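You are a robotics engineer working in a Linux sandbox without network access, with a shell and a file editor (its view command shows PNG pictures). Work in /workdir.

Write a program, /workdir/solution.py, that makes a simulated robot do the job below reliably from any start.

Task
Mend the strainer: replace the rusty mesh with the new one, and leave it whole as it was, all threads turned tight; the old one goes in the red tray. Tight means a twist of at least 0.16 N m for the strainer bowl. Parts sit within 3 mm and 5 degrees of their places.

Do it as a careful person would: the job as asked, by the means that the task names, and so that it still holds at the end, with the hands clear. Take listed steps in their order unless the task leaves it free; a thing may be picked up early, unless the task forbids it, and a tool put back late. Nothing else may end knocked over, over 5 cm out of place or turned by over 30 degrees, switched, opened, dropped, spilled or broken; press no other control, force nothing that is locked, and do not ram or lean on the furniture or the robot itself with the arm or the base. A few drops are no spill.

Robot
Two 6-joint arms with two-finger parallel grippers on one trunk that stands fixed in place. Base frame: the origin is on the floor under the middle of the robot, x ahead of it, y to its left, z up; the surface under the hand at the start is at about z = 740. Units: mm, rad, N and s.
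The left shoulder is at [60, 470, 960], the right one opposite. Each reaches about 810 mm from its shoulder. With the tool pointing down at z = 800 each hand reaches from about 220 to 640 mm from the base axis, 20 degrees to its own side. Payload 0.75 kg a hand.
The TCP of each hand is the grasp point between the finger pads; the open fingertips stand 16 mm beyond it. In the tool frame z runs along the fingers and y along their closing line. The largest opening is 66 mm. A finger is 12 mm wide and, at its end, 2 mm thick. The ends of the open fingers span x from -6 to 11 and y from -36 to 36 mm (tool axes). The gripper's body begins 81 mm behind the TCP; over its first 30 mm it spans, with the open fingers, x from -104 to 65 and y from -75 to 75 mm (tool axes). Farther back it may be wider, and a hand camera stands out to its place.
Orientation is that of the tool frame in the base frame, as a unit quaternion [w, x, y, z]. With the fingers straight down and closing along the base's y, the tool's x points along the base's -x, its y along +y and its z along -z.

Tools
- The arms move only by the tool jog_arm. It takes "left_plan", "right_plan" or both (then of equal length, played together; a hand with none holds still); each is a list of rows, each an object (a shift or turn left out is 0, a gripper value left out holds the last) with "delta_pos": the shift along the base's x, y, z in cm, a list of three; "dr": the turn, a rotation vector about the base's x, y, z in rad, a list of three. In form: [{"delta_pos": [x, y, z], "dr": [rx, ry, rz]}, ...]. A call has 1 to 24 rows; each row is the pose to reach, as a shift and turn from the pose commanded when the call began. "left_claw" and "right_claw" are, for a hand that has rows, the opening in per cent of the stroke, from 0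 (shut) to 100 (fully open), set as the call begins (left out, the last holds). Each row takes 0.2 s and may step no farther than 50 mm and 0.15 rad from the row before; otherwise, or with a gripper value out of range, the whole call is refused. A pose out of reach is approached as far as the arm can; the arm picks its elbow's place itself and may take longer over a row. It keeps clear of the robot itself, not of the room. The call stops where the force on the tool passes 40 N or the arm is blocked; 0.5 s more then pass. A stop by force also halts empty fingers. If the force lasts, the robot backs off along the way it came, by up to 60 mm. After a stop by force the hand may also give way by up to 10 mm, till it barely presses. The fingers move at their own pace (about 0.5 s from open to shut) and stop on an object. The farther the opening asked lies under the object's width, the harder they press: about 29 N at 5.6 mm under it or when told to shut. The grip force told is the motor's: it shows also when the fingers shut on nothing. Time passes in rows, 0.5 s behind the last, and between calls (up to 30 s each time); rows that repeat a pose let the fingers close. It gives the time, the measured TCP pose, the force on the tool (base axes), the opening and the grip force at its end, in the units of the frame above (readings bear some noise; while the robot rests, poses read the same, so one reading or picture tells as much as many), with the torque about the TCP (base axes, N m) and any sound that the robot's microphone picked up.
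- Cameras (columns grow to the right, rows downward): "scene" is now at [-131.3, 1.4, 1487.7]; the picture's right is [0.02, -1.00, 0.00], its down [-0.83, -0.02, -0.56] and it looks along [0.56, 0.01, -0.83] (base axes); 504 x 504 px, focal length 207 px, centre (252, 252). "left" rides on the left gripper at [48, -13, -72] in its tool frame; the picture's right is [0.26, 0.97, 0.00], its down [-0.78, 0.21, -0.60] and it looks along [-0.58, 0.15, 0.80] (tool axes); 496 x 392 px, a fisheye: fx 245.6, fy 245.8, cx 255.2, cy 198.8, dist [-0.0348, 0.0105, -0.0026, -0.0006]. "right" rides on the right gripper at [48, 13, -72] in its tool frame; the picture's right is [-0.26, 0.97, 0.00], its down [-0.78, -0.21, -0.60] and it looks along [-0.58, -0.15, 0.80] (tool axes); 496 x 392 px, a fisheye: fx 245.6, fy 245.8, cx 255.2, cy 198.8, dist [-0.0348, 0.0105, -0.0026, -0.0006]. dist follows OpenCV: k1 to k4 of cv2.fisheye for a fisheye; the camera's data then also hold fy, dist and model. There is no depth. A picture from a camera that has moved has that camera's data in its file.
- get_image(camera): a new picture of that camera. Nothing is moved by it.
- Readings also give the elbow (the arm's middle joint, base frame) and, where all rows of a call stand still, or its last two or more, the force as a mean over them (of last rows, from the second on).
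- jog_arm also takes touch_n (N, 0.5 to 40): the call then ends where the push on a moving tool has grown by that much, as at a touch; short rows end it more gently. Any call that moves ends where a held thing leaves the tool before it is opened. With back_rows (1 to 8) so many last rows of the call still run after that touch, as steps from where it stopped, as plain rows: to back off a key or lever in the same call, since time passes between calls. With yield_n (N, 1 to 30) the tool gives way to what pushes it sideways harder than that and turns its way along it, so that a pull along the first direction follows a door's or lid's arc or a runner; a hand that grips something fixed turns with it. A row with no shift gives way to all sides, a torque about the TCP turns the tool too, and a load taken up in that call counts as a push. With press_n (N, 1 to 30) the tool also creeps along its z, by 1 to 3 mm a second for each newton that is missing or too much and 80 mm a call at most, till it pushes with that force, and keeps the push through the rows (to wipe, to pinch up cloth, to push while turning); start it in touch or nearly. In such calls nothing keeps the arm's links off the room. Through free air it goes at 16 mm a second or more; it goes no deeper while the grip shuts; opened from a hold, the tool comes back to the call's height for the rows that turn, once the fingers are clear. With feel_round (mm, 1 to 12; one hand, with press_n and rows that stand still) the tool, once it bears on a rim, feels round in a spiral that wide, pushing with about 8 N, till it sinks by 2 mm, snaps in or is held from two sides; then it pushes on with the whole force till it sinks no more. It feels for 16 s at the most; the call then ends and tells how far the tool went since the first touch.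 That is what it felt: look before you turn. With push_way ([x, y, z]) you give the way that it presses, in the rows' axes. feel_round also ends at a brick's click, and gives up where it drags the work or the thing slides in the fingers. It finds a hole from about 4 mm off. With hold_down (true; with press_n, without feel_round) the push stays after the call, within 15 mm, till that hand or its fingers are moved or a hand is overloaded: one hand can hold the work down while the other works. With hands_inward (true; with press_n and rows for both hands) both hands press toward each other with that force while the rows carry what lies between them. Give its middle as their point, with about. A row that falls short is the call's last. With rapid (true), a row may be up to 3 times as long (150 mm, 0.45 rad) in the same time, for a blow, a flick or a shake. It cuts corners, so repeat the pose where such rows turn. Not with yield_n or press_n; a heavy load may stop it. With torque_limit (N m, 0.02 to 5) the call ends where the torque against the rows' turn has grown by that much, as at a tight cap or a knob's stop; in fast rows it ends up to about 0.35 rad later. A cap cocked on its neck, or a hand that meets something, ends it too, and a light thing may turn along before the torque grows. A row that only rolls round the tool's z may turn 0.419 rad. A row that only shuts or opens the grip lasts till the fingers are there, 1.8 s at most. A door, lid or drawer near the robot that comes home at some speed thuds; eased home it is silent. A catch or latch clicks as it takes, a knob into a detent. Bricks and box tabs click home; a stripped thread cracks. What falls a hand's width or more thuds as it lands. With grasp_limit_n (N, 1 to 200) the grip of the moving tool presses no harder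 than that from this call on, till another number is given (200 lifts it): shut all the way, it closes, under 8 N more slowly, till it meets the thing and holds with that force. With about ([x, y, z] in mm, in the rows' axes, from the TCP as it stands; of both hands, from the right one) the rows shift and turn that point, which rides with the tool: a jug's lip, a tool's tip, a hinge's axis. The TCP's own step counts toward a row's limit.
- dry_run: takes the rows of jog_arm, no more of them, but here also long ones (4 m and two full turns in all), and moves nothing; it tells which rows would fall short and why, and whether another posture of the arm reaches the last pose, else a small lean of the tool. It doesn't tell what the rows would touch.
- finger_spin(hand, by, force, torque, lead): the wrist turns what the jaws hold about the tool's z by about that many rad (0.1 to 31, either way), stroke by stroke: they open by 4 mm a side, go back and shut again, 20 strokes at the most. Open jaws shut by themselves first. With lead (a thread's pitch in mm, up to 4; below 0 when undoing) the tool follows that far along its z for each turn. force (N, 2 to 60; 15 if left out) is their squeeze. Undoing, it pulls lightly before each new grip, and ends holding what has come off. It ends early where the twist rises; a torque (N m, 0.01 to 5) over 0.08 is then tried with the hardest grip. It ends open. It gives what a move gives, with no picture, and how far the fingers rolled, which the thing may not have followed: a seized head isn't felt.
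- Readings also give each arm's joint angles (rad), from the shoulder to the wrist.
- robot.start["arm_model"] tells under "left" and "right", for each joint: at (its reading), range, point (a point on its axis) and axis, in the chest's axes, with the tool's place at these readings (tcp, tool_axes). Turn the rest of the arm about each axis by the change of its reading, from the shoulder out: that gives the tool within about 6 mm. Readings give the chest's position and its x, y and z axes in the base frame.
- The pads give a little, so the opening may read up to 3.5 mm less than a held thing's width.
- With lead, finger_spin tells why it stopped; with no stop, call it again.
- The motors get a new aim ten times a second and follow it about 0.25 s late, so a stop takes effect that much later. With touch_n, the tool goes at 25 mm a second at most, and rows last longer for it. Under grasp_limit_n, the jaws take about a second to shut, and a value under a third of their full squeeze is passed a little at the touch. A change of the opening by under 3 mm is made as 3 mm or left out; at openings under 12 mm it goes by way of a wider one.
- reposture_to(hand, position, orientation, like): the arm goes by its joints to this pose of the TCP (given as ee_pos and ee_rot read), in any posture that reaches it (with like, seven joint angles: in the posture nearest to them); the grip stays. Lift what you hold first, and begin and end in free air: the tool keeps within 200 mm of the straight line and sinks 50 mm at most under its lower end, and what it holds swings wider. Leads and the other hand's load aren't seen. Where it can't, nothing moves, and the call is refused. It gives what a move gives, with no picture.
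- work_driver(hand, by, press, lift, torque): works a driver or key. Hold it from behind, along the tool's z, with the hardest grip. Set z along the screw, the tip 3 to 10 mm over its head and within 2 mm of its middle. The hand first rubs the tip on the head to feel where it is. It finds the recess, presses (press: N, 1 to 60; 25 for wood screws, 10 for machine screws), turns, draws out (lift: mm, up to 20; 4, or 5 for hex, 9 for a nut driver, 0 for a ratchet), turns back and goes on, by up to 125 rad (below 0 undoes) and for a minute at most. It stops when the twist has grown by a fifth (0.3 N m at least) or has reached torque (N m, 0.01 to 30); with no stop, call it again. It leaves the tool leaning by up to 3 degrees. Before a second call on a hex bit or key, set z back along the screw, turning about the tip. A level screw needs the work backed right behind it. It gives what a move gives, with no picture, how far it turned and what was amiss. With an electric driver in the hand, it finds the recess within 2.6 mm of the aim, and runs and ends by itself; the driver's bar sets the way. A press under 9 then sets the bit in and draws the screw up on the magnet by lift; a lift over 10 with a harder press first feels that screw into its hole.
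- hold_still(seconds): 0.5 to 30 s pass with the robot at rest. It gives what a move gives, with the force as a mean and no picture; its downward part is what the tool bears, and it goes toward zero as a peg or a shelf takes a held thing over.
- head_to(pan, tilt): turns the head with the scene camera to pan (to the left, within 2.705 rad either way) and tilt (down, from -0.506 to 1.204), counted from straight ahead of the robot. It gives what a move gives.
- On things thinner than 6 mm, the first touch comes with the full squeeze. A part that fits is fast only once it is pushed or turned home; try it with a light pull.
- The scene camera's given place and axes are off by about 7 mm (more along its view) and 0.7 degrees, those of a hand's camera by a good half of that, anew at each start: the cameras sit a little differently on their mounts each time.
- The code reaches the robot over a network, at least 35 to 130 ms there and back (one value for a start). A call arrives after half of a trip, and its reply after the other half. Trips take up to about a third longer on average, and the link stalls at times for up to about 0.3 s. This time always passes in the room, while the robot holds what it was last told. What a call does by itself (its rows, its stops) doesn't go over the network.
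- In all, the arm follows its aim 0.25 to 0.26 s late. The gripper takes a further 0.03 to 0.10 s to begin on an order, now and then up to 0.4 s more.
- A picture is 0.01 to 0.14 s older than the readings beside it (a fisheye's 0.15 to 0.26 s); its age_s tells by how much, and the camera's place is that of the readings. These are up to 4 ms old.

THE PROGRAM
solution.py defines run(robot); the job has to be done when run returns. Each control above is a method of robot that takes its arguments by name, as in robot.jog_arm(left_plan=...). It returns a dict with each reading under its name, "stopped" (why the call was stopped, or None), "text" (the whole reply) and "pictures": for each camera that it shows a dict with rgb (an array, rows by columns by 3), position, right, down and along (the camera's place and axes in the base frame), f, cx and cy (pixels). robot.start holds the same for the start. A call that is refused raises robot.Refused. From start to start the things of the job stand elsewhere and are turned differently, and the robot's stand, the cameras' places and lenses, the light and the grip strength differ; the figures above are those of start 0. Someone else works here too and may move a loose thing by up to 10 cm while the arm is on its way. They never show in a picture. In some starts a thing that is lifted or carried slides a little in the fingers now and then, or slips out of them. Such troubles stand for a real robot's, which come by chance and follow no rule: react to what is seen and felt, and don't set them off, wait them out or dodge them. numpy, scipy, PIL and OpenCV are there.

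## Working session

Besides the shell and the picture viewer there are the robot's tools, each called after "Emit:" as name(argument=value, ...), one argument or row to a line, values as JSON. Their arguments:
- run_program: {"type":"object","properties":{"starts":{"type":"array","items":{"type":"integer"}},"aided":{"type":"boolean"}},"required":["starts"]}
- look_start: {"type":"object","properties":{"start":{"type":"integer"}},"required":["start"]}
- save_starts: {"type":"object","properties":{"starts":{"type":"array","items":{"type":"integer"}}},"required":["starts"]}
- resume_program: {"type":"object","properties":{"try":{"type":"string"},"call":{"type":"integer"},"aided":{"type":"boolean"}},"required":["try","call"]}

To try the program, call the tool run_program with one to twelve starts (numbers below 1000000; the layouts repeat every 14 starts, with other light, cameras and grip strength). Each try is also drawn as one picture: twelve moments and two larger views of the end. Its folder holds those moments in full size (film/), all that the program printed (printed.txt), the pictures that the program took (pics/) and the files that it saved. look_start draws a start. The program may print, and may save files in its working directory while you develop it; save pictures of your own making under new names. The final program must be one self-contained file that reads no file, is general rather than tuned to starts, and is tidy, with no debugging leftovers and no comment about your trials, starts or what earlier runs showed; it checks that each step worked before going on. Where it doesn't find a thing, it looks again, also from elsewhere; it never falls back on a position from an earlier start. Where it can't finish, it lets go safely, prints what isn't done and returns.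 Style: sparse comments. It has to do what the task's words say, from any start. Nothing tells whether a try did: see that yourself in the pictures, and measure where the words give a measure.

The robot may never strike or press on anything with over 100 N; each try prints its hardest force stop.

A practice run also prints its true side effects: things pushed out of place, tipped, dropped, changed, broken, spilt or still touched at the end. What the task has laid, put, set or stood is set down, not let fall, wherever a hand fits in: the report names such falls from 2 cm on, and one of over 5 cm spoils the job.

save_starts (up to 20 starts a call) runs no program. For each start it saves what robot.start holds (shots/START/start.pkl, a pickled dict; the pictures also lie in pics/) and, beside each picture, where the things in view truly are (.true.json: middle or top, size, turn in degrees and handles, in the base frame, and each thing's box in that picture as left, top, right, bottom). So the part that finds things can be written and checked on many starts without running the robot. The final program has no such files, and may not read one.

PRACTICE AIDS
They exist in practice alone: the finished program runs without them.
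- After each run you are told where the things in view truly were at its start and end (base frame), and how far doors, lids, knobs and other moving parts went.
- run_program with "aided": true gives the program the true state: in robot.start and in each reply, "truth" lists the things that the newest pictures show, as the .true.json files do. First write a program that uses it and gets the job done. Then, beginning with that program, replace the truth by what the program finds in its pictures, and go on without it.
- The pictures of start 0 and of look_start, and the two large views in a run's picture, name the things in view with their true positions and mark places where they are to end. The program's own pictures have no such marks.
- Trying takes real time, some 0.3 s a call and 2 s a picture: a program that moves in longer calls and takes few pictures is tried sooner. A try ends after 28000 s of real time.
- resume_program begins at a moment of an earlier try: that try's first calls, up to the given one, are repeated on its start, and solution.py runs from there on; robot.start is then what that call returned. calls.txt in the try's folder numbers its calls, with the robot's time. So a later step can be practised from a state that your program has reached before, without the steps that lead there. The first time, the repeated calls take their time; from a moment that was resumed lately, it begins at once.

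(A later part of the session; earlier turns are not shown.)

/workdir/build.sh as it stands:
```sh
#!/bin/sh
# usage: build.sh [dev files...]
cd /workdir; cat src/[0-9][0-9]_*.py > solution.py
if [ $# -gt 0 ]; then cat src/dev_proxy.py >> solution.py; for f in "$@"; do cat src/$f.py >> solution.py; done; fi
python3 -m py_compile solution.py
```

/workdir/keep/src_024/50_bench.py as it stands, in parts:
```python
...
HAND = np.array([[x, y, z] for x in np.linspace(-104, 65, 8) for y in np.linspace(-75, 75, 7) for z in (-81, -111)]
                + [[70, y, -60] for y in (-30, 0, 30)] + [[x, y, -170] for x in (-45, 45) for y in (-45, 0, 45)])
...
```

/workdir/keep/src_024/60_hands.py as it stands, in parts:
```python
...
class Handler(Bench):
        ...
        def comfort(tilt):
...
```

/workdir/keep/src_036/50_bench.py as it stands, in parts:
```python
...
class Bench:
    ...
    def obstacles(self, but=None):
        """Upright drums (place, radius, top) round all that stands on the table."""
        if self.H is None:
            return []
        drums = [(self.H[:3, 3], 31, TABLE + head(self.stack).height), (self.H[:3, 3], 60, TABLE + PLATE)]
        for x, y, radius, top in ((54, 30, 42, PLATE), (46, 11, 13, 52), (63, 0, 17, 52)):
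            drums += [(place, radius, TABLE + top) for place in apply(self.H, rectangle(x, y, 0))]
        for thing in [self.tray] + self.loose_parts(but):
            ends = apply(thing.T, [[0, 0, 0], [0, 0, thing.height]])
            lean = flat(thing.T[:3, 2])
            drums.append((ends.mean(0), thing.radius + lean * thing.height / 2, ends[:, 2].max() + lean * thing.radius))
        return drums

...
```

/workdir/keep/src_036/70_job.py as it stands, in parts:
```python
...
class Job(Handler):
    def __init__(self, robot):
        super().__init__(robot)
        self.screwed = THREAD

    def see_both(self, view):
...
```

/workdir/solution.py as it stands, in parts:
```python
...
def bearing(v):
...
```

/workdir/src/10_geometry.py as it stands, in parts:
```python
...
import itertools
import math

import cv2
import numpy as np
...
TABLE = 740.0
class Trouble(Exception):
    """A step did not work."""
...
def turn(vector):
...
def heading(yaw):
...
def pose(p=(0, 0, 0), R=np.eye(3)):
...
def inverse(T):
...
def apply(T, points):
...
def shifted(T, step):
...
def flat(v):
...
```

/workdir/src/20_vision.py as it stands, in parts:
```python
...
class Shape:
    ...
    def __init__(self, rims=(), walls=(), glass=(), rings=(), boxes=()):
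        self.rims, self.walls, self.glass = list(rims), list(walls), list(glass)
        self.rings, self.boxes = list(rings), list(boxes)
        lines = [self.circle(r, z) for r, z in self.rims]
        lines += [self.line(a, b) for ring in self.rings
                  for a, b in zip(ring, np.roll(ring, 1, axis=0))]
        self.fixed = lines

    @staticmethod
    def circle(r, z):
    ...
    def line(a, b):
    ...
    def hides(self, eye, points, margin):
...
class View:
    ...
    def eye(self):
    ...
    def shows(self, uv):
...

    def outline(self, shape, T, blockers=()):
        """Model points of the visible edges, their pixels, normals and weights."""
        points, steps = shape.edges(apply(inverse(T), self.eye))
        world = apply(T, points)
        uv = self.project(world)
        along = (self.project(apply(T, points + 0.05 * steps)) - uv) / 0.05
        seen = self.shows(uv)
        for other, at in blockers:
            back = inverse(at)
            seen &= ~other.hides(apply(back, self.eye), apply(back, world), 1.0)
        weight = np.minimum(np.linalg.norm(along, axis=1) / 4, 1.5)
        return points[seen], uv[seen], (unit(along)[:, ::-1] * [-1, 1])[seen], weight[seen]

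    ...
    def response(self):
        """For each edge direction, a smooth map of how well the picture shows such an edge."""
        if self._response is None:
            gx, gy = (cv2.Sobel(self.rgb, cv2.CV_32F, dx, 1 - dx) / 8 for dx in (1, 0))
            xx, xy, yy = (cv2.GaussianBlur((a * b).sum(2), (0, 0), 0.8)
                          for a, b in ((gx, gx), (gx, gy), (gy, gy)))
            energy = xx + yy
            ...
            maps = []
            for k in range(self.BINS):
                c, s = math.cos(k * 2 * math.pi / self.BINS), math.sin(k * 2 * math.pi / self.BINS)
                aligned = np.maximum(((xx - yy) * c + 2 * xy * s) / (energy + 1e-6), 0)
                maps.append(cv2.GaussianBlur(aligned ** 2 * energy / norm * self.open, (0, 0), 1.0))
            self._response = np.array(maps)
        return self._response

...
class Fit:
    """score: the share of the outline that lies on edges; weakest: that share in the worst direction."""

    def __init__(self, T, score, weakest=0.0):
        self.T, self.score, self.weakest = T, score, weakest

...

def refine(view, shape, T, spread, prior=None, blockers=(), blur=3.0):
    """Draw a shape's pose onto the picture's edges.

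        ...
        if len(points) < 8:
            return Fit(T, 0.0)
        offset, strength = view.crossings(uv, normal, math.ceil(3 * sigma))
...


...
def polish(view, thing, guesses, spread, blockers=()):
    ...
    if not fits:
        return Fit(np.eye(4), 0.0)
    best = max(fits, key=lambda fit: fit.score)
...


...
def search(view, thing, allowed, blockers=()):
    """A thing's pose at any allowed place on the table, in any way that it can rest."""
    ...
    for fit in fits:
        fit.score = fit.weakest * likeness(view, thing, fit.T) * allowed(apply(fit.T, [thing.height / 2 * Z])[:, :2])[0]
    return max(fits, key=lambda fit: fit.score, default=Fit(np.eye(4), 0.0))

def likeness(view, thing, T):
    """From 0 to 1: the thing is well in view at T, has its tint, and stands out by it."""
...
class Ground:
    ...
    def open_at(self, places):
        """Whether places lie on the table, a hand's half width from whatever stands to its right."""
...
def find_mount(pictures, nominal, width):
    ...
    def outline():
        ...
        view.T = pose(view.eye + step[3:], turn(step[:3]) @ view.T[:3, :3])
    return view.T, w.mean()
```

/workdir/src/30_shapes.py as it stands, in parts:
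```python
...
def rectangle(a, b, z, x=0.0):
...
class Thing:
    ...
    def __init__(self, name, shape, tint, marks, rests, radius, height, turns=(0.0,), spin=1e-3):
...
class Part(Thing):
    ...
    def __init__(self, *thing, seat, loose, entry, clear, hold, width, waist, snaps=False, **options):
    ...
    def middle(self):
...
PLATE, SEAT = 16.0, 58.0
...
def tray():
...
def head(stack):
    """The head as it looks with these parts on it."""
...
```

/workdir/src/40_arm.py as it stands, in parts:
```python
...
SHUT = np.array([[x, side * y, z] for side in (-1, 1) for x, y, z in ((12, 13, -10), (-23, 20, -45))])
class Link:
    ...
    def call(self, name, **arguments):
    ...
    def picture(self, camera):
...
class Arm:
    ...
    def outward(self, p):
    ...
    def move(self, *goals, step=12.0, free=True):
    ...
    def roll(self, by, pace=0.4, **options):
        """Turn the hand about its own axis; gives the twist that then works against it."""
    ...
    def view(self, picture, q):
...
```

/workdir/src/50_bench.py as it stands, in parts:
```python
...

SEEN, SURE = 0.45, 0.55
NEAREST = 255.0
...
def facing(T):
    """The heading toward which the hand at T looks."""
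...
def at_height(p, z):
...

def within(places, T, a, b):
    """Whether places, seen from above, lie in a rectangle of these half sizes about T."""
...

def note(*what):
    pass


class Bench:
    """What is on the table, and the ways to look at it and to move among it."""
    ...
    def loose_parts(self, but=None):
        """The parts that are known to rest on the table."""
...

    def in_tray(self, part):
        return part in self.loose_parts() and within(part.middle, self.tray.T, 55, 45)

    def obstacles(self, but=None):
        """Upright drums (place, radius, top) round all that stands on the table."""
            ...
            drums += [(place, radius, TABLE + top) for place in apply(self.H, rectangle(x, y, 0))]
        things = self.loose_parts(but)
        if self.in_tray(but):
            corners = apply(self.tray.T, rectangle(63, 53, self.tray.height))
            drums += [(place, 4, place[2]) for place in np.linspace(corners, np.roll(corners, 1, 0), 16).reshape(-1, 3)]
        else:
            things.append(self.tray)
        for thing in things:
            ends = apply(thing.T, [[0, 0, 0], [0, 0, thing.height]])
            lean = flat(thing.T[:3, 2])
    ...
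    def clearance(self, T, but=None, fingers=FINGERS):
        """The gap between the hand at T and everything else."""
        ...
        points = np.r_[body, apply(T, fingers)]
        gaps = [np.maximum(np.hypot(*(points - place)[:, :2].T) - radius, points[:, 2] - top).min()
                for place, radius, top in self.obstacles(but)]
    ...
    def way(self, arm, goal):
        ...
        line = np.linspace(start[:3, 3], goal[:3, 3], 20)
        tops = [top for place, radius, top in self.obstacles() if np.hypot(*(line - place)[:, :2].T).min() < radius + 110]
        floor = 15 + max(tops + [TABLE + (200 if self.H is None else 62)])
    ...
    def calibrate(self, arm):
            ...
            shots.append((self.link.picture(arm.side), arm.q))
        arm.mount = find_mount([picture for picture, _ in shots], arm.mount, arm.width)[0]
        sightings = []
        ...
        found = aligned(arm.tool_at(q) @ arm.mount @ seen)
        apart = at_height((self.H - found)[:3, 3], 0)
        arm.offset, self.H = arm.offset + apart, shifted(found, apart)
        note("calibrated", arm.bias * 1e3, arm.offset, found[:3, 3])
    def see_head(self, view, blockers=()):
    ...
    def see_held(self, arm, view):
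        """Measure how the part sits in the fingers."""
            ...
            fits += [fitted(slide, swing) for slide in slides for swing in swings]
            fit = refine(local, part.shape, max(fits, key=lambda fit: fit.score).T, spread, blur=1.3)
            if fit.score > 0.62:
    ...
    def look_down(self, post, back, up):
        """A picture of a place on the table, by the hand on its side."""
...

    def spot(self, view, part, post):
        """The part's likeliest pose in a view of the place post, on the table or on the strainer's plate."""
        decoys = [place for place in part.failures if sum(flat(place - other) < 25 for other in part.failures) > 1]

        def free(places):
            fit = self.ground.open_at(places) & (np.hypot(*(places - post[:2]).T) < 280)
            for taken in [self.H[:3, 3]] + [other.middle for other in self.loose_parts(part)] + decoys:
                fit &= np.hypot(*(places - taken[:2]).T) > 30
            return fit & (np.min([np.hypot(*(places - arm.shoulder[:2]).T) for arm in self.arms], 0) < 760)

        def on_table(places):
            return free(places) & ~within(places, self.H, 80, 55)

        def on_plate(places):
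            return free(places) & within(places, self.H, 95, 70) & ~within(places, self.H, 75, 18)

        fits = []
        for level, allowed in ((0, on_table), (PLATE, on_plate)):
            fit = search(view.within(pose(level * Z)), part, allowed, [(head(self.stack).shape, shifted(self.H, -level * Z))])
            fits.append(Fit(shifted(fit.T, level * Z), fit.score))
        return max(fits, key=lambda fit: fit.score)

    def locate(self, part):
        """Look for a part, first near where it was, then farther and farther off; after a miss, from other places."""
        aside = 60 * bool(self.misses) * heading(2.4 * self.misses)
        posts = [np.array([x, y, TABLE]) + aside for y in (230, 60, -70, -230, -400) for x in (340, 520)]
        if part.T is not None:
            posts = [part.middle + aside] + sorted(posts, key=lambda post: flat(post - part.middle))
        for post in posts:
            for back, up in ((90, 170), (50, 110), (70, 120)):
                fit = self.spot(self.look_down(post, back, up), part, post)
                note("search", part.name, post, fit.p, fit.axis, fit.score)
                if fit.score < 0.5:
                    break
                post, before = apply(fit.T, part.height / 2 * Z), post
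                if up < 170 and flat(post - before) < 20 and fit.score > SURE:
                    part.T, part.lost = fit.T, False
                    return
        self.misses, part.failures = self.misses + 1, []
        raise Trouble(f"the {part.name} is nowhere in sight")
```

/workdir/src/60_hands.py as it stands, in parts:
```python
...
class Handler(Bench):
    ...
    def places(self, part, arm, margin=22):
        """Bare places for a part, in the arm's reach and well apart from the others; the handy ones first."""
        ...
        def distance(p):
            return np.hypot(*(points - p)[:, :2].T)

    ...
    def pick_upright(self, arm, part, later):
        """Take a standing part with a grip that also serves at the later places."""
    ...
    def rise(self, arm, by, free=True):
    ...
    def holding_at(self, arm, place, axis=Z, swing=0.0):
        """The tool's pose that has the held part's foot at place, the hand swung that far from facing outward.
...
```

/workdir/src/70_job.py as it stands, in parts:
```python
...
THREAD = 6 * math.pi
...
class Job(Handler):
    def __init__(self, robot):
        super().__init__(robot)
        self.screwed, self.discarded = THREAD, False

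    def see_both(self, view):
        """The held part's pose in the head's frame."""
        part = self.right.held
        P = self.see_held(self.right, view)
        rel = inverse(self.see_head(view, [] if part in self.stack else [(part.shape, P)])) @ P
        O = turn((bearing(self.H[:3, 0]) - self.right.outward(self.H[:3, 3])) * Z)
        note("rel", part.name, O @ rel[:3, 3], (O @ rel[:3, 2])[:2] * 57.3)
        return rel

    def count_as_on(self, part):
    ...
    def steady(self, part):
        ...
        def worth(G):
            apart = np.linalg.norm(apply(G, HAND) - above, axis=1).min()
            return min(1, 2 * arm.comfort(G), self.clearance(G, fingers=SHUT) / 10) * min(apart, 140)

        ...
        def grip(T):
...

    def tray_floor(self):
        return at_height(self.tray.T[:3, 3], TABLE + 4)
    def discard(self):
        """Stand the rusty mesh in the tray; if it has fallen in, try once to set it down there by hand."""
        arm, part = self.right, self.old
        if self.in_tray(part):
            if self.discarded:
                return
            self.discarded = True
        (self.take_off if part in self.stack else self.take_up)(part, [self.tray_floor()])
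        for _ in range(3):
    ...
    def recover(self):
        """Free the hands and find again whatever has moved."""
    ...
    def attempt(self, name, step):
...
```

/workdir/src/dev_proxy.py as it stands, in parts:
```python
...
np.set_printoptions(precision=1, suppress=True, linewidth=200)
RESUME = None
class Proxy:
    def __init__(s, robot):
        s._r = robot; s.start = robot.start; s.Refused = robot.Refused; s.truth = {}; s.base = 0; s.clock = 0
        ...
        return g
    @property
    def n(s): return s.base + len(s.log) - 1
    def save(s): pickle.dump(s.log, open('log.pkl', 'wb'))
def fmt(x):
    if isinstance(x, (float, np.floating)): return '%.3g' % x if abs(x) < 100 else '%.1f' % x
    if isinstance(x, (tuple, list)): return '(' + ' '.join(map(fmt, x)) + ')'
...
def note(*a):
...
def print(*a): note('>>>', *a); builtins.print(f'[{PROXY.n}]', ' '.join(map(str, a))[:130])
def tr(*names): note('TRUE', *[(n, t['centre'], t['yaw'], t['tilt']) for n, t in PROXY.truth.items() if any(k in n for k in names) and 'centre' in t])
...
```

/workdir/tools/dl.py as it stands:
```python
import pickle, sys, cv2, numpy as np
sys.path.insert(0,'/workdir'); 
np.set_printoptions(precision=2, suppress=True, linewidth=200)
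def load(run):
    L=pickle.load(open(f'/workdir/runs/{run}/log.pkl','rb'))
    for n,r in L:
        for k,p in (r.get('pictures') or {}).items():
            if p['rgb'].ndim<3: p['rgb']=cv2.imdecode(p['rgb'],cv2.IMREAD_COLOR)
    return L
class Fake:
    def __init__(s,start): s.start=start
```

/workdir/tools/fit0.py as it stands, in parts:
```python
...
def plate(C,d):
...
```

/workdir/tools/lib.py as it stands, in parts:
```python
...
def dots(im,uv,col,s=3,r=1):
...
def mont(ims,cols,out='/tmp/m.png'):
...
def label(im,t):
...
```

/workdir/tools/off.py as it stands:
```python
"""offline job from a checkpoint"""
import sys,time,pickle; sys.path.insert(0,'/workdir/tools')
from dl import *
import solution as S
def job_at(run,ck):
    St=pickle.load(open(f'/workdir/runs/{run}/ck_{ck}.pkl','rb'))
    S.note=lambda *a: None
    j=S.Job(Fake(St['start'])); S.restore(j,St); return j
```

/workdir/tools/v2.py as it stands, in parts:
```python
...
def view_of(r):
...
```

```bash
cd /workdir
cat > src/x5.py <<'E'
RESUME = ('036_start210', 236)
def body(job):
    job.discarded = False
    arm = job.right
    job.recover()
    note('first', job.attempt('discard', job.discard)); job.link.picture('scene'); tr('rusty')
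    for k in range(2):
        job.pick_upright(arm, job.old, [job.tray_floor()]); job.rise(arm, 50)
        G = job.holding_at(arm, job.tray_floor() + 45 * Z + 12 * k * Y)
        arm.move(pose(G[:3, 3], turn(0.45 * (-1) ** k * heading(facing(G))) @ G[:3, :3]))
        arm.grip(66); arm.grip(0); job.link.call('hold_still', seconds=3); job.link.picture('scene'); tr('rusty')
        job.discarded = False
        job.recover()
        note('again', job.attempt('discard', job.discard)); job.link.picture('scene'); tr('rusty')
        if not job.old.upright: break
E
./build.sh none x5
```

```text
(no output)
```

Emit:
resume_program(
  try="036_start210",
  call=236,
  aided=true,
)

```text
start 210: the program ran to its end; ended at 649 s after 165 calls; force stops 0; side effects: wf worn was dropped, not set down; picture: runs/037_start210/film.png
truly, at the start (base frame, mm): strainer head middle [438.0, -96.0, 799.0], turned -75.0 degrees; new mesh middle [422.0, 277.0, 774.0], turned 112.0 degrees; strainer cover middle [438.0, -96.0, 856.0], turned -75.0 degrees; scrap top [426.0, -339.0, 744.0], turned -69.0 degrees; strainer board middle [460.0, 267.0, 744.0], turned -100.0 degrees; red tray middle [426.0, -339.0, 755.0], turned -69.0 degrees
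truly, at the end (base frame, mm): strainer head middle [431.0, -95.0, 799.0], turned -70.0 degrees; new mesh middle [343.0, 43.0, 766.0], turned 88.0 degrees; mesh keeper middle [545.0, -313.0, 748.0], turned -95.0 degrees; strainer bowl middle [335.0, -187.0, 786.0], turned 123.0 degrees; strainer cover middle [572.0, -248.0, 798.0], turned -96.0 degrees; rusty mesh middle [422.0, -341.0, 770.0], turned 14.0 degrees; scrap top [422.0, -340.0, 744.0], turned -68.0 degrees; red tray middle [422.0, -340.0, 755.0], turned -68.0 degrees; strainer board middle [460.0, 267.0, 744.0], turned -100.0 degrees; purple towel middle [661.0, 518.0, 768.0], its own corners [[627.0, 557.0, 775.0], [599.0, 487.0, 803.0], [750.0, 462.0, 786.0], [752.0, 582.0, 757.0]], 19% lying open; green linen box middle [660.0, 520.0, 775.0], turned -90.0 degrees; leaflet middle [798.0, -93.0, 873.0], turned -78.0 degrees; banded pack of pillowcases middle [427.0, -786.0, 897.0], turned -178.0 degrees
```

```bash
cd /workdir && grep -v -E "\] (align|down|head)" runs/037_start210/notes.txt | cut -c1-150
```

```text
[241 412s] search rusty mesh [ 416.  -306.6  881. ] [ 444.4 -353.7  743.7] [-0.  0.  1.] 0.774
[244 419s] search rusty mesh [ 444.2 -353.5  769.9] [ 442.9 -353.5  745. ] [-0.  0.  1.] 0.759
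[244 419s] grip rusty mesh 0.644 0.28 0
[247 427s] rusty mesh [ 442.1 -353.   745.6] [-0.4  0.2 57.3] 0.775 0.758
[249 429s] rusty mesh [ 441.4 -353.   746. ] [-0.  -0.1 57.3] 0.752 0.726
[251 431s] rusty mesh [ 441.4 -353.2  746. ] [-0.2  0.3 57.3] 0.762 0.738
[253 432s] rusty mesh [ 441.2 -353.   746. ] [-0.   0.1 57.3] 0.755 0.722
[255 435s] gripped 28.6
[256 435s] held [14.4 -0.3 48.3] [-16.3   0.3 -54.9] 0.754
[257 437s] park [ 413.8 -310.   744. ] 0.7 0.75 False
[259 441s] held [14.1 -0.3 48.4] [-16.    0.3 -55. ] 0.807
[259 441s] tray [ 422.  -331.3  739.6] 0.607 0.554 1
[261 444s] held [14.1 -0.4 48.6] [-16.    0.3 -55. ] 0.833
[269 456s] rusty mesh [ 422.9 -331.3  746. ] [-0.3  0.2 57.3] 0.794 0.767
[269 456s] first True
[270 456s] TRUE (rusty mesh (427.0 -339.0 770.0) 173.0 180)
[270 456s] grip rusty mesh 1 0.21 0
[273 460s] rusty mesh [ 423.4 -330.6  746.1] [-0.2  0.4 57.3] 0.762 0.737
[275 463s] rusty mesh [ 423.3 -330.6  745.9] [ 0.1  0.2 57.3] 0.702 0.675
[277 465s] rusty mesh [ 423.2 -330.5  745.3] [ 0.4  0.2 57.3] 0.707 0.681
[279 467s] gripped 28.8
[280 467s] held [10.2 -0.3 49.9] [-12.4   0.1 -55.9] 0.74
[286 479s] TRUE (rusty mesh (419.0 -324.0 770.0) 169.0 180)
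[291 487s] search rusty mesh [ 417.7 -321.1  816.6] [ 418.  -315.1  743.9] [-0.  0.  1.] 0.719
[294 494s] search rusty mesh [ 417.7 -315.1  770.1] [ 416.7 -315.5  745.1] [-0.  0.  1.] 0.718
[294 494s] grip rusty mesh 1 0.21 -1
[297 503s] rusty mesh [ 415.6 -315.5  745.2] [ 0.   0.1 57.3] 0.782 0.732
[299 506s] rusty mesh [ 415.4 -315.4  746. ] [-0.2  0.2 57.3] 0.613 0.604
[301 508s] gripped 28.6
[302 508s] held [10.3  0.2 48.7] [-12.2  -0.2 -56. ] 0.676
[303 510s] park [ 422.  -331.3  744. ] 0 0.75 False
[305 514s] held [10.3  0.1 48.5] [-12.   -0.1 -56. ] 0.791
[305 514s] tray [ 423.4 -331.5  739.1] 0.618 0.54 1
[307 517s] held [10.4 -0.  48.8] [-12.2  -0.1 -56. ] 0.779
[315 528s] rusty mesh [ 423.7 -331.4  745.7] [-0.   0.3 57.3] 0.751 0.731
[315 528s] again True
[316 528s] TRUE (rusty mesh (427.0 -340.0 770.0) -136.0 180)
[316 528s] grip rusty mesh 1 0.21 0
[319 531s] rusty mesh [ 423.9 -331.4  745.9] [-0.2  0.4 57.3] 0.742 0.715
[321 534s] rusty mesh [ 423.4 -331.1  745.4] [ 0.4  0.2 57.3] 0.667 0.625
[323 536s] rusty mesh [ 423.7 -331.3  745.4] [ 0.2  0.3 57.3] 0.666 0.625
[325 538s] gripped 28.6
[326 538s] held [10.8 -0.6 50.3] [-11.9   0.7 -56. ] 0.708
[332 550s] TRUE (rusty mesh (415.0 -309.0 759.0) 177.0 90)
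[337 558s] search rusty mesh [ 427.9 -330.3  817.6] [ 413.4 -274.5  761.2] [-0.1 -1.  -0. ] 0.709
[340 565s] search rusty mesh [ 412.  -300.6  761.1] [ 414.  -275.1  761.3] [-0.1 -1.   0. ] 0.668
[340 565s] erect rusty mesh right 2.5 (0.62 0 0)
[344 577s] rusty mesh [ 411.4 -276.7  760.1] [ -3.9 -57.1   2. ] 0.833 0.815
[346 580s] rusty mesh [ 410.8 -276.5  759.4] [ -3.4 -57.2   1.9] 0.814 0.801
[348 581s] rusty mesh [ 409.4 -277.1  759.1] [ -3.6 -57.1   2.3] 0.82 0.81
[350 583s] rusty mesh [ 408.6 -277.4  760.8] [ -3.4 -57.2   2.1] 0.817 0.806
[352 585s] rusty mesh [ 404.4 -278.8  759.1] [ -2.4 -57.2   2.1] 0.818 0.801
[354 586s] rusty mesh [ 403.5 -278.9  759.7] [ -2.2 -57.2   1.7] 0.822 0.811
[356 588s] gripped 28.2
[357 588s] held [32.5 -0.9 34.4] [-45.6   1.1 -34.7] 0.842
[358 591s] park [ 630. -380.  740.] 0.7 0.75 False
[361 600s] held [32.3 -0.8 35. ] [-45.9   1.  -34.3] 0.856
[369 611s] rusty mesh [ 627.1 -386.4  739.2] [ 0.6  0.3 57.3] 0.784 0.779
[369 611s] grip rusty mesh 1 0.21 0
[372 616s] rusty mesh [ 628.3 -386.5  740. ] [-0.   0.2 57.3] 0.782 0.747
[374 618s] rusty mesh [ 628.8 -386.4  740.1] [-0.1 -0.  57.3] 0.77 0.735
[376 620s] rusty mesh [ 627.9 -386.4  740.7] [-0.2  0.1 57.3] 0.75 0.714
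[378 622s] rusty mesh [ 627.7 -386.5  740.4] [-0.1  0.2 57.3] 0.729 0.681
[380 623s] rusty mesh [ 627.7 -386.5  740.7] [-0.2  0.3 57.3] 0.775 0.748
[382 625s] rusty mesh [ 628.1 -386.2  740.2] [-0.1  0.2 57.3] 0.733 0.708
[384 626s] rusty mesh [ 627.6 -386.7  740.5] [ 0.   0.3 57.3] 0.741 0.732
[386 629s] gripped 28.6
[387 629s] held [ 8.3 -0.2 49.1] [-11.9   0.2 -56.1] 0.782
[388 631s] park [ 423.4 -331.5  744. ] 0 0.75 False
[390 635s] held [ 8.1 -0.  48.9] [-11.5   0.1 -56.1] 0.813
[390 635s] tray [ 417.5 -331.6  741.9] 0.555 0.489 1
[392 637s] held [ 8.2 -0.1 48.9] [-11.5   0.1 -56.1] 0.82
[400 648s] rusty mesh [ 418.7 -332.1  745.4] [ 0.1  0.2 57.3] 0.73 0.72
[400 648s] again True
[401 648s] TRUE (rusty mesh (422.0 -341.0 770.0) 14 0)
```

```bash
cd /workdir && ls runs/036_start214 runs/037_start210 | grep -v ck_; grep -rl "dropped" runs/*/*.txt | head; grep -E "\] down" runs/037_start210/notes.txt | cut -c1-60 | tail -22
```

```text
runs/036_start214:
calls.txt
film
film.png
log.pkl
notes.txt
pics
printed.txt
solution.py

runs/037_start210:
calls.txt
film
film.png
log.pkl
notes.txt
pics
printed.txt
solution.py
runs/027_start0/notes.txt
[262 446s] down 18 -0.361
[263 447s] down 9 -0.392
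[264 449s] down 0 1.58
[265 450s] down -3 4.29
[308 519s] down 18 0.042
[309 520s] down 9 0.346
[310 522s] down 0 1.95
[311 523s] down -3 4.69
[362 602s] down 18 1.18
[363 604s] down 9 2.31
[364 606s] down 0 1.23
[365 607s] down -3 3.49
[393 639s] down 18 0.836
[394 641s] down 9 0.924
[395 642s] down 0 2.45
[396 644s] down -3 5.35
```

```bash
cd /workdir && python3 - <<'E'
def sub(f,a,b):
    s=open(f).read(); assert s.count(a)==1,(f,a,s.count(a)); open(f,'w').write(s.replace(a,b))
B='src/50_bench.py'; J='src/70_job.py'; H='src/60_hands.py'; S='src/30_shapes.py'
sub(B,'''    def in_tray(self, part):
        return part in self.loose_parts() and within(part.middle, self.tray.T, 55, 45)

''','')
sub(J,'''    def tray_floor(self):''','''    def in_tray(self, part):
        return part in self.loose_parts() and within(part.middle, self.tray.T, 55, 45)

    def tray_floor(self):''')
sub(B,'''        things = self.loose_parts(but)
        if self.in_tray(but):
            corners = apply(self.tray.T, rectangle(63, 53, self.tray.height))
            drums += [(place, 4, place[2]) for place in np.linspace(corners, np.roll(corners, 1, 0), 16).reshape(-1, 3)]
        else:
            things.append(self.tray)
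        for thing in things:
''','''        for thing in [self.tray] + self.loose_parts(but):
''')
sub(J,'''        """Stand the rusty mesh in the tray; if it has fallen in, try once to set it down there by hand."""
        arm, part = self.right, self.old
        if self.in_tray(part):
            if self.discarded:
                return
            self.discarded = True
''','''        arm, part = self.right, self.old
        if self.in_tray(part):
            return
''')
sub(J,'''        self.discarded = True
''','')
sub(J,'''        self.screwed, self.discarded = THREAD, False
''','''        self.screwed = THREAD
''')
E
./build.sh none; cat > /tmp/t.py <<'E'
import sys; sys.path.insert(0,'/workdir/tools')
from off import *; from v4 import *
import glob
for run,ck,nm,idx in (('036_start212',235,'new',(270,274,277,281,285,288)),('036_start220',56,'cover',(81,85,88,92))):
    L=load(run); j=job_at(run,ck); part=getattr(j,nm)
    if nm=='cover': j.stack=j.stack[:3]
    for i in idx:
        v,p,a=view_of(L[i][1]); j.H=a['H']
        for q in j.parts: q.T=a['parts'][q.name]
        f=j.spot(v,part,S.at_height(a['tool'][:3,3],740)+np.array([50,0,0])); print(run,i,f.p,f.axis,round(f.score,2))
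    del L
E
python3 /tmp/t.py
```

```text
036_start212 270 [ 525.3 -156.4  754.7] [-0.9 -0.3 -0. ] 0.66
036_start212 274 [ 521.3 -165.   757.2] [-0.9 -0.3 -0. ] 0.5
036_start212 277 [431.5 -82.9 770.5] [ 0.6 -0.8 -0. ] 0.54
036_start212 281 [665.8  27.5 759. ] [-0.3 -1.   0. ] 0.57
036_start212 285 [ 607.9 -378.   756.5] [-0.9 -0.5  0. ] 0.59
036_start212 288 [ 598.5 -352.2  755.6] [-0.7 -0.7 -0. ] 0.57
036_start220 81 [608.4  94.9 770.9] [ 0.5 -0.9 -0. ] 0.77
036_start220 85 [617.5  94.1 766. ] [ 0.4 -0.9  0. ] 0.83
036_start220 88 [617.7  94.  766.6] [ 0.4 -0.9  0. ] 0.83
036_start220 92 [612.   98.6 768. ] [ 0.4 -0.9  0. ] 0.71
```

```bash
cd /workdir && cat > /tmp/t.py <<'E'
import sys; sys.path.insert(0,'/workdir/tools')
from off import *; from v4 import *
ims=[]
for run,ck,nm,idx in (('036_start212',235,'new',(270,274,277,281,285,288)),):
    L=load(run); j=job_at(run,ck); part=getattr(j,nm)
    for i in idx:
        v,p,a=view_of(L[i][1]); j.H=a['H']
        for q in j.parts: q.T=a['parts'][q.name]
        f=j.spot(v,part,S.at_height(a['tool'][:3,3],740)+np.array([50,0,0])); print(run,i,f.p,f.axis,round(f.score,2))
        im=p['rgb'].copy(); dots(im,v.outline(part.shape,f.T)[1],(255,0,0),1,.5); ims.append(label(im,i))
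mont(ims,3)
E
python3 /tmp/t.py
```

```text
036_start212 270 [ 525.3 -156.4  754.7] [-0.9 -0.3 -0. ] 0.66
036_start212 274 [ 521.3 -165.   757.2] [-0.9 -0.3 -0. ] 0.5
036_start212 277 [431.5 -82.9 770.5] [ 0.6 -0.8 -0. ] 0.54
036_start212 281 [665.8  27.5 759. ] [-0.3 -1.   0. ] 0.57
036_start212 285 [ 607.9 -378.   756.5] [-0.9 -0.5  0. ] 0.59
036_start212 288 [ 598.5 -352.2  755.6] [-0.7 -0.7 -0. ] 0.57
```

View /tmp/m.png

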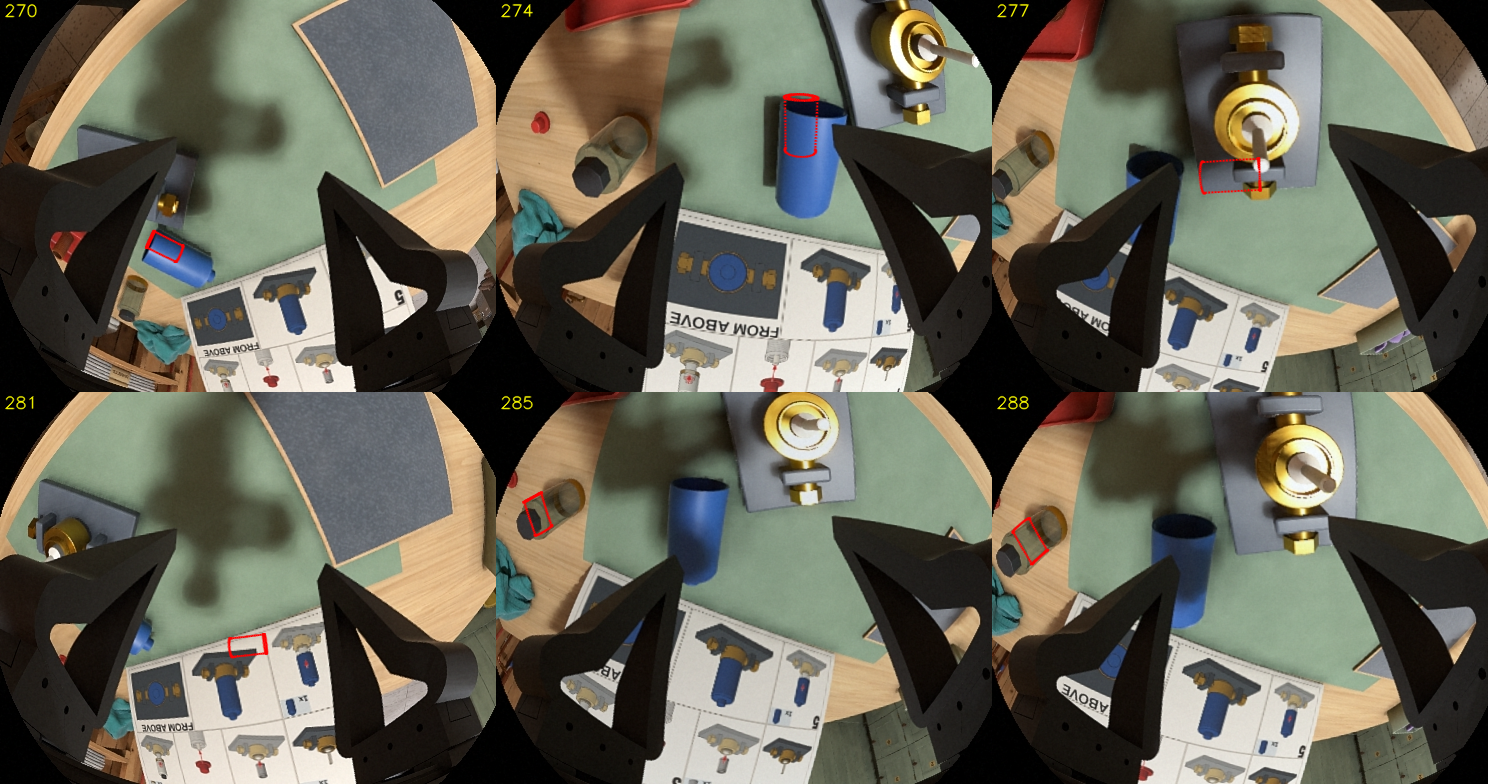

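```bash
cd /workdir && python3 - <<'E'
import glob,re,collections
D=collections.defaultdict(list)
for f in sorted(glob.glob('runs/03[0-7]*/notes.txt')):
    L=open(f).read().splitlines()
    for k,l in enumerate(L):
        m=re.match(r'\[\d+ \d+s\] search ([a-z ]+) \[.* ([\d.e-]+)$',l)
        if m and k+1<len(L) and 'search' not in L[k+1] and 'nowhere' not in L[k+1]:
            D[m.group(1)[-5:]].append(round(float(m.group(2)),2))
for k,v in D.items(): print(k,len(v),sorted(v)[:22])
E
```

```text
 mesh 83 [0.62, 0.65, 0.66, 0.67, 0.7, 0.72, 0.75, 0.75, 0.76, 0.77, 0.78, 0.79, 0.79, 0.79, 0.79, 0.8, 0.8, 0.8, 0.8, 0.8, 0.8, 0.81]
eeper 16 [0.64, 0.65, 0.68, 0.69, 0.76, 0.77, 0.78, 0.78, 0.78, 0.78, 0.78, 0.78, 0.78, 0.78, 0.8, 0.8]
bowl 17 [0.52, 0.52, 0.53, 0.55, 0.61, 0.63, 0.63, 0.67, 0.68, 0.69, 0.7, 0.71, 0.74, 0.75, 0.76, 0.76, 0.77]
cover 13 [0.56, 0.58, 0.6, 0.67, 0.68, 0.69, 0.74, 0.8, 0.8, 0.81, 0.82, 0.83, 0.83]
```

```bash
cd /workdir && python3 - <<'E'
def sub(f,a,b):
    s=open(f).read(); assert s.count(a)==1,(f,a,s.count(a)); open(f,'w').write(s.replace(a,b))
B='src/50_bench.py'; J='src/70_job.py'; H='src/60_hands.py'; S='src/30_shapes.py'; V='src/20_vision.py'
sub(V,'''        seen = self.shows(uv)
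        for other, at in blockers:
            back = inverse(at)
            seen &= ~other.hides(apply(back, self.eye), apply(back, world), 1.0)
''','''        seen = self.shows(uv) & self.unblocked(world, blockers, 1.0)
''')
sub(V,'''    def outline(self, shape, T, blockers=()):''','''    def unblocked(self, points, blockers, margin):
        """Whether the lines of sight to points pass the blockers, given as (shape, pose)."""
        seen = np.ones(len(points), bool)
        for shape, T in blockers:
            back = inverse(T)
            seen &= ~shape.hides(apply(back, self.eye), apply(back, points), margin)
        return seen

    def outline(self, shape, T, blockers=()):''')
sub(V,'''        fit.score = fit.weakest * likeness(view, thing, fit.T) * allowed(apply(fit.T, [thing.height / 2 * Z])[:, :2])[0]
''','''        middle = apply(fit.T, [thing.height / 2 * Z])
        possible = allowed(middle[:, :2]) & view.unblocked(middle, blockers, 3.0)
        fit.score = fit.weakest * likeness(view, thing, fit.T) * possible[0]
''')
s=open(B).read(); a=s.index('    def spot('); 
s=s[:a]+'''    def spot(self, view, part, post):
        """The part's likeliest pose in a view of the place post, on the table or on the strainer's plate."""
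        others = [(head(self.stack).shape, self.H)] + [(other.shape, other.T) for other in self.loose_parts(part)]
        decoys = [place for place in part.failures if sum(flat(place - other) < 25 for other in part.failures) > 1]

        def on_table(places):
            fit = self.ground.open_at(places) & (apart(places, post) < 280)
            for taken in [T[:3, 3] for _, T in others] + decoys:
                fit &= apart(places, taken) > 30
            return fit & (np.min([apart(places, arm.shoulder) for arm in self.arms], 0) < 760)

        def on_plate(places):
            return on_table(places) & within(places, self.H, 95, 70)

        fits = []
        for level, allowed in ((0, on_table), (PLATE, on_plate)):
            blockers = [(shape, shifted(T, -level * Z)) for shape, T in others]
            fit = search(view.within(pose(level * Z)), part, allowed, blockers)
            fits.append(Fit(shifted(fit.T, level * Z), fit.score))
        return max(fits, key=SCORE)

    def confirm(self, part, post):
        """The fit of a part near post on which a second, closer look agrees; else an empty fit."""
        for back, up in ((90, 170), (50, 110), (70, 120)):
            fit = self.spot(self.look_down(post, back, up), part, post)
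            note("search", part.name, post, fit.p, fit.axis, fit.score)
            if fit.score < 0.5:
                break
            post, before = apply(fit.T, part.height / 2 * Z), post
            if up < 170 and flat(post - before) < 20 and fit.score > SURE:
                return fit
        return Fit()

    def locate(self, part):
        """Look for a part, first near where it was, then farther and farther off; after a miss, from other places."""
        aside = 60 * bool(self.misses) * heading(2.4 * self.misses)
        posts = [np.array([x, y, TABLE]) + aside for y in (230, 60, -70, -230, -400) for x in (340, 520)]
        if part.T is not None:
            posts = [part.middle + aside] + sorted(posts, key=lambda post: flat(post - part.middle))
        best = Fit()
        for post in posts:
            best = max(best, self.confirm(part, post), key=SCORE)
            if best.score > CERTAIN:
                break
        if best.score < SURE:
            self.misses, part.failures = self.misses + 1, []
            raise Trouble(f"the {part.name} is nowhere in sight")
        part.T, part.lost = best.T, False
'''
open(B,'w').write(s)
sub(B,'SEEN, SURE = 0.45, 0.55','SEEN, SURE, CERTAIN = 0.45, 0.55, 0.66')
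sub(B,'''def within(places''','''def apart(places, p):
    """The level distance of each of the places from p."""
    return np.linalg.norm(places[..., :2] - p[:2], axis=-1)


def within(places''')
sub(B,'np.maximum(np.hypot(*(points - place)[:, :2].T) - radius,','np.maximum(apart(points, place) - radius,')
sub(B,'if np.hypot(*(line - place)[:, :2].T).min() < radius + 110]','if apart(line, place).min() < radius + 110]')
sub(B,'''        apart = at_height((self.H - found)[:3, 3], 0)
        arm.offset, self.H = arm.offset + apart, shifted(found, apart)''','''        error = at_height((self.H - found)[:3, 3], 0)
        arm.offset, self.H = arm.offset + error, shifted(found, error)''')
sub(J,'''            apart = np.linalg.norm(apply(G, HAND) - above, axis=1).min()
            return min(1, 2 * arm.comfort(G), self.clearance(G, fingers=SHUT) / 10) * min(apart, 140)''','''            gap = np.linalg.norm(apply(G, HAND) - above, axis=1).min()
            return min(1, 2 * arm.comfort(G), self.clearance(G, fingers=SHUT) / 10) * min(gap, 140)''')
sub(H,'''            return np.hypot(*(points - p)[:, :2].T)''','''            return apart(points, p)''')
sub(V,'''    def __init__(self, T, score, weakest=0.0):''','''    def __init__(self, T=np.eye(4), score=0.0, weakest=0.0):''')
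sub(V,'''def refine(view''','''SCORE = operator.attrgetter("score")


def refine(view''')
sub('src/10_geometry.py','import math\n','import math\nimport operator\n')
for f in (V,B):
    s=open(f).read().replace('key=lambda fit: fit.score','key=SCORE').replace('Fit(np.eye(4), 0.0)','Fit()').replace('Fit(T, 0.0)','Fit(T)'); open(f,'w').write(s)
E
./build.sh none; cat > /tmp/t.py <<'E'
import sys; sys.path.insert(0,'/workdir/tools')
from off import *; from v4 import *
import glob,re
names={'cover':'cover','bowl':'bowl','keeper':'keeper','rusty mesh':'old','new mesh':'new'}
for run in sys.argv[1:]:
    L=load(run); cks=sorted(int(f.split('_')[-1][:-4]) for f in glob.glob(f'/workdir/runs/{run}/ck_*.pkl')); out=[]
    for l in open(f'/workdir/runs/{run}/notes.txt'):
        m=re.match(r'\[(\d+) \d+s\] search ([a-z ]+) \[(.*?)\] \[(.*?)\] .* ([\d.e-]+)$',l)
        if not m: continue
        i=int(m.group(1)); j=job_at(run,max(c for c in cks if c<i)); part=getattr(j,names[m.group(2)])
        if len(out)>11: break
        v,p,a=view_of(L[i][1]); j.H=a['H']; j.stack=[q for n in a['stack'] for q in j.parts if q.name==n]
        for q in j.parts: q.T=a['parts'][q.name]
        post,old=(np.array(m.group(k).split(),float) for k in (3,4))
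        f=j.spot(v,part,post); out.append('%d %s %.2f>%.2f%s'%(i,part.name[:3],float(m.group(5)),f.score,'' if S.flat(f.p-old)<8 else ' moved'))
    print(run,' | '.join(out),flush=True); del L
E
timeout 570 python3 /tmp/t.py 036_start212 036_start210 036_start214 036_start216 036_start218 036_start222
```

```text
036_start212 27 new 0.77>0.77 | 30 new 0.86>0.86 | 73 cov 0.33>0.38 moved | 76 cov 0.79>0.79 | 79 cov 0.80>0.80 | 212 rus 0.88>0.88 | 215 rus 0.89>0.89 | 244 new 0.74>0.74 | 247 new 0.81>0.81 | 270 new 0.64>0.54 moved | 274 new 0.50>0.50 moved | 277 new 0.55>0.53 moved
036_start210 27 new 0.69>0.70 | 30 new 0.78>0.78 | 53 new 0.70>0.70 | 56 new 0.80>0.80 | 208 kee 0.78>0.78 | 211 kee 0.78>0.78 | 241 rus 0.77>0.77 | 244 rus 0.77>0.77
036_start214 27 new 0.80>0.80 | 30 new 0.82>0.82 | 208 rus 0.79>0.79 | 211 rus 0.85>0.85 | 324 kee 0.76>0.76 | 327 kee 0.78>0.78 | 378 bow 0.73>0.73 | 381 bow 0.74>0.74
036_start216 27 new 0.77>0.77 | 30 new 0.84>0.84 | 82 cov 0.80>0.80 | 85 cov 0.74>0.74 | 150 bow 0.67>0.66 | 153 bow 0.71>0.71 | 183 kee 0.81>0.81 | 186 kee 0.78>0.78 | 258 kee 0.78>0.78 | 261 kee 0.78>0.78
036_start218 27 new 0.77>0.77 | 30 new 0.84>0.84 | 75 cov 0.48>0.48 | 78 cov 0.59>0.59 | 81 cov 0.49>0.49 | 84 cov 0.72>0.72 | 87 cov 0.51>0.51 | 90 cov 0.56>0.56 | 159 bow 0.43>0.42 moved | 162 bow 0.60>0.60 | 165 bow 0.46>0.39 moved | 168 bow 0.43>0.49 moved
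036_start222 27 new 0.51>0.51 | 30 new 0.47>0.47 | 33 new 0.58>0.58 | 36 new 0.60>0.60 | 39 new 0.54>0.54 | 42 new 0.83>0.83 | 45 new 0.85>0.85 | 76 cov 0.35>0.35 | 79 cov 0.83>0.83 | 82 cov 0.83>0.83 | 212 new 0.79>0.79 | 215 new 0.88>0.88
```

```bash
cd /workdir && python3 - <<'E'
def sub(f,a,b,n=1):
    s=open(f).read(); assert s.count(a)==n,(f,a,s.count(a)); open(f,'w').write(s.replace(a,b))
B='src/50_bench.py'; J='src/70_job.py'; H='src/60_hands.py'; S='src/30_shapes.py'; V='src/20_vision.py'; A='src/40_arm.py'
sub(J,'''        """The held part's pose in the head's frame."""
        part = self.right.held
        P = self.see_held(self.right, view)
        rel = inverse(self.see_head(view, [] if part in self.stack else [(part.shape, P)])) @ P
        O = turn((bearing(self.H[:3, 0]) - self.right.outward(self.H[:3, 3])) * Z)
        note("rel", part.name, O @ rel[:3, 3], (O @ rel[:3, 2])[:2] * 57.3)
        return rel
''','''        """Measure the held part and the head in one picture."""
        part = self.right.held
        self.see_held(self.right, view)
        self.see_head(view, [] if part in self.stack else [(part.shape, part.T)])
        note("rel", part.name, (inverse(self.H) @ part.T)[:3, 3])
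''')
sub(V,'    return view.T, w.mean()\n','    return view.T\n')
sub(B,'arm.mount, arm.width)[0]','arm.mount, arm.width)')
sub(V,'''
    @property
    def axis(self):
        return self.T[:3, 2]
''','')
sub('src/dev_proxy.py','RESUME = None\n','RESUME = None\nFit.axis = property(lambda s: s.T[:3, 2])\n')
sub(V,'aligned = np.maximum(((xx','match = np.maximum(((xx'); sub(V,'GaussianBlur(aligned ** 2','GaussianBlur(match ** 2')
sub(B,'def within(places','def in_rectangle(places'); sub(B,'& within(places','& in_rectangle(places'); sub(J,'and within(part','and in_rectangle(part')
sub(B,'''def note(*what):
    pass


''','')
sub(V,'''        lines = [self.circle(r, z) for r, z in self.rims]
        lines += [self.line(a, b) for ring in self.rings
                  for a, b in zip(ring, np.roll(ring, 1, axis=0))]
        self.fixed = lines
''','''        self.fixed = [self.circle(r, z) for r, z in self.rims]
        self.fixed += [self.line(a, b) for ring in self.rings for a, b in zip(ring, np.roll(ring, 1, axis=0))]
''')
E
cat > build.sh <<'E'
#!/bin/sh
# usage: build.sh [dev files...]   (no arguments: production build without note lines)
cd /workdir
if [ $# -gt 0 ]; then cat src/[0-9][0-9]_*.py src/dev_proxy.py > solution.py; for f in "$@"; do cat src/$f.py >> solution.py; done
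else cat src/[0-9][0-9]_*.py | grep -v -E '^ *note\(' > solution.py; fi
python3 -m py_compile solution.py
E
./build.sh; grep -n "note" solution.py; wc solution.py; awk 'length>120' solution.py | wc -l;  awk 'length>120{print FNR": "length}' solution.py | tr '\n' ' '; python3 -m pyflakes solution.py; python3 - <<'E'
import ast,re
src=open('/workdir/solution.py').read(); t=ast.parse(src)
names=set()
for n in ast.walk(t):
    if isinstance(n,(ast.FunctionDef,ast.ClassDef)): names.add(n.name)
    if isinstance(n,ast.Name) and isinstance(n.ctx,ast.Store): names.add(n.id)
    if isinstance(n,ast.Attribute) and isinstance(n.ctx,ast.Store): names.add(n.attr)
loads={n.id for n in ast.walk(t) if isinstance(n,ast.Name) and isinstance(n.ctx,ast.Load)}|{n.attr for n in ast.walk(t) if isinstance(n,ast.Attribute) and isinstance(n.ctx,ast.Load)}
print('never loaded',sorted(names-loads))
import builtins
for f in ast.walk(t):
    if isinstance(f,ast.FunctionDef):
        st={n.id for n in ast.walk(f) if isinstance(n,ast.Name) and isinstance(n.ctx,ast.Store)}|{a.arg for a in f.args.args}
        ld={n.id for n in ast.walk(f) if isinstance(n,ast.Name) and isinstance(n.ctx,ast.Load)}
        if st-ld-{'_','self'}: print(f.name,st-ld-{'_','self'})
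        top={n.name for n in t.body if isinstance(n,(ast.FunctionDef,ast.ClassDef))}
        if st&top: print('shadow',f.name,st&top)
E
```

```text
 1895 10291 84292 solution.py
10
391: 122 796: 126 807: 122 1055: 122 1288: 121 1293: 122 1306: 123 1422: 121 1453: 123 1720: 124 never loaded ['_', 'run']
pick_upright {'worth'}
python3.13: No module named pyflakes
```

```bash
cd /workdir && awk 'length>120{print FILENAME":"FNR": "$0}' src/[0-9]*.py; grep -n "rise(" src/[0-9]*.py | grep free
```

```text
src/20_vision.py:308:     return polish(view, thing, sweep(view, thing, guesses, radius, blockers, keep=3 + len(thing.turns)), spread, blockers)
src/40_arm.py:115:         return math.hypot(self.upper + self.fore * math.cos(bend), self.fore * math.sin(bend)) - np.linalg.norm(self.wrist(T))
src/40_arm.py:126:         return min(1.0, (self.slack(T) - 8) / 20, (bend - 0.15) / 0.25, (1.95 - bend) / 0.2, (far - 170) / 40, ahead / 20)
src/50_bench.py:101:         for stops in ([], [plumb(start, facing(start)), plumb(midway, arm.outward(line[10])), plumb(goal, facing(goal))]):
src/60_hands.py:51:         fit = (room > margin) & (depth > 85) & self.ground.open_at(points) & (np.abs(distance(arm.shoulder) - 470) < 210)
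src/60_hands.py:56:         cost = distance(self.H[:3, 3]) - 4 * np.minimum(room, 60) + 3 * np.maximum(distance(self.right.shoulder) - 590, 0)
src/60_hands.py:70:             if flat(miss) < tolerance and abs(miss[2]) < max(upward, tolerance) and twist < 0.02 * tolerance or k == tries:
src/60_hands.py:188:         for (least, then), swing, place in itertools.product(((0.75, 0.55), (0.3, 0.1), (0.1, -np.inf)), swings, places):
src/60_hands.py:220:             return (ease > 0.1) * (1 + ease + (0.6 if lean == LEAN else -0.2 * abs(lean)) - 0.7 * abs(bank) - 0.05 * twist)
src/70_job.py:229:         for stage in sorted({max(height, part.loose - 3) for height in (part.entry - 6, part.entry - 15, 0)}, reverse=True):
src/60_hands.py:107:    def rise(self, arm, by, free=True):
```

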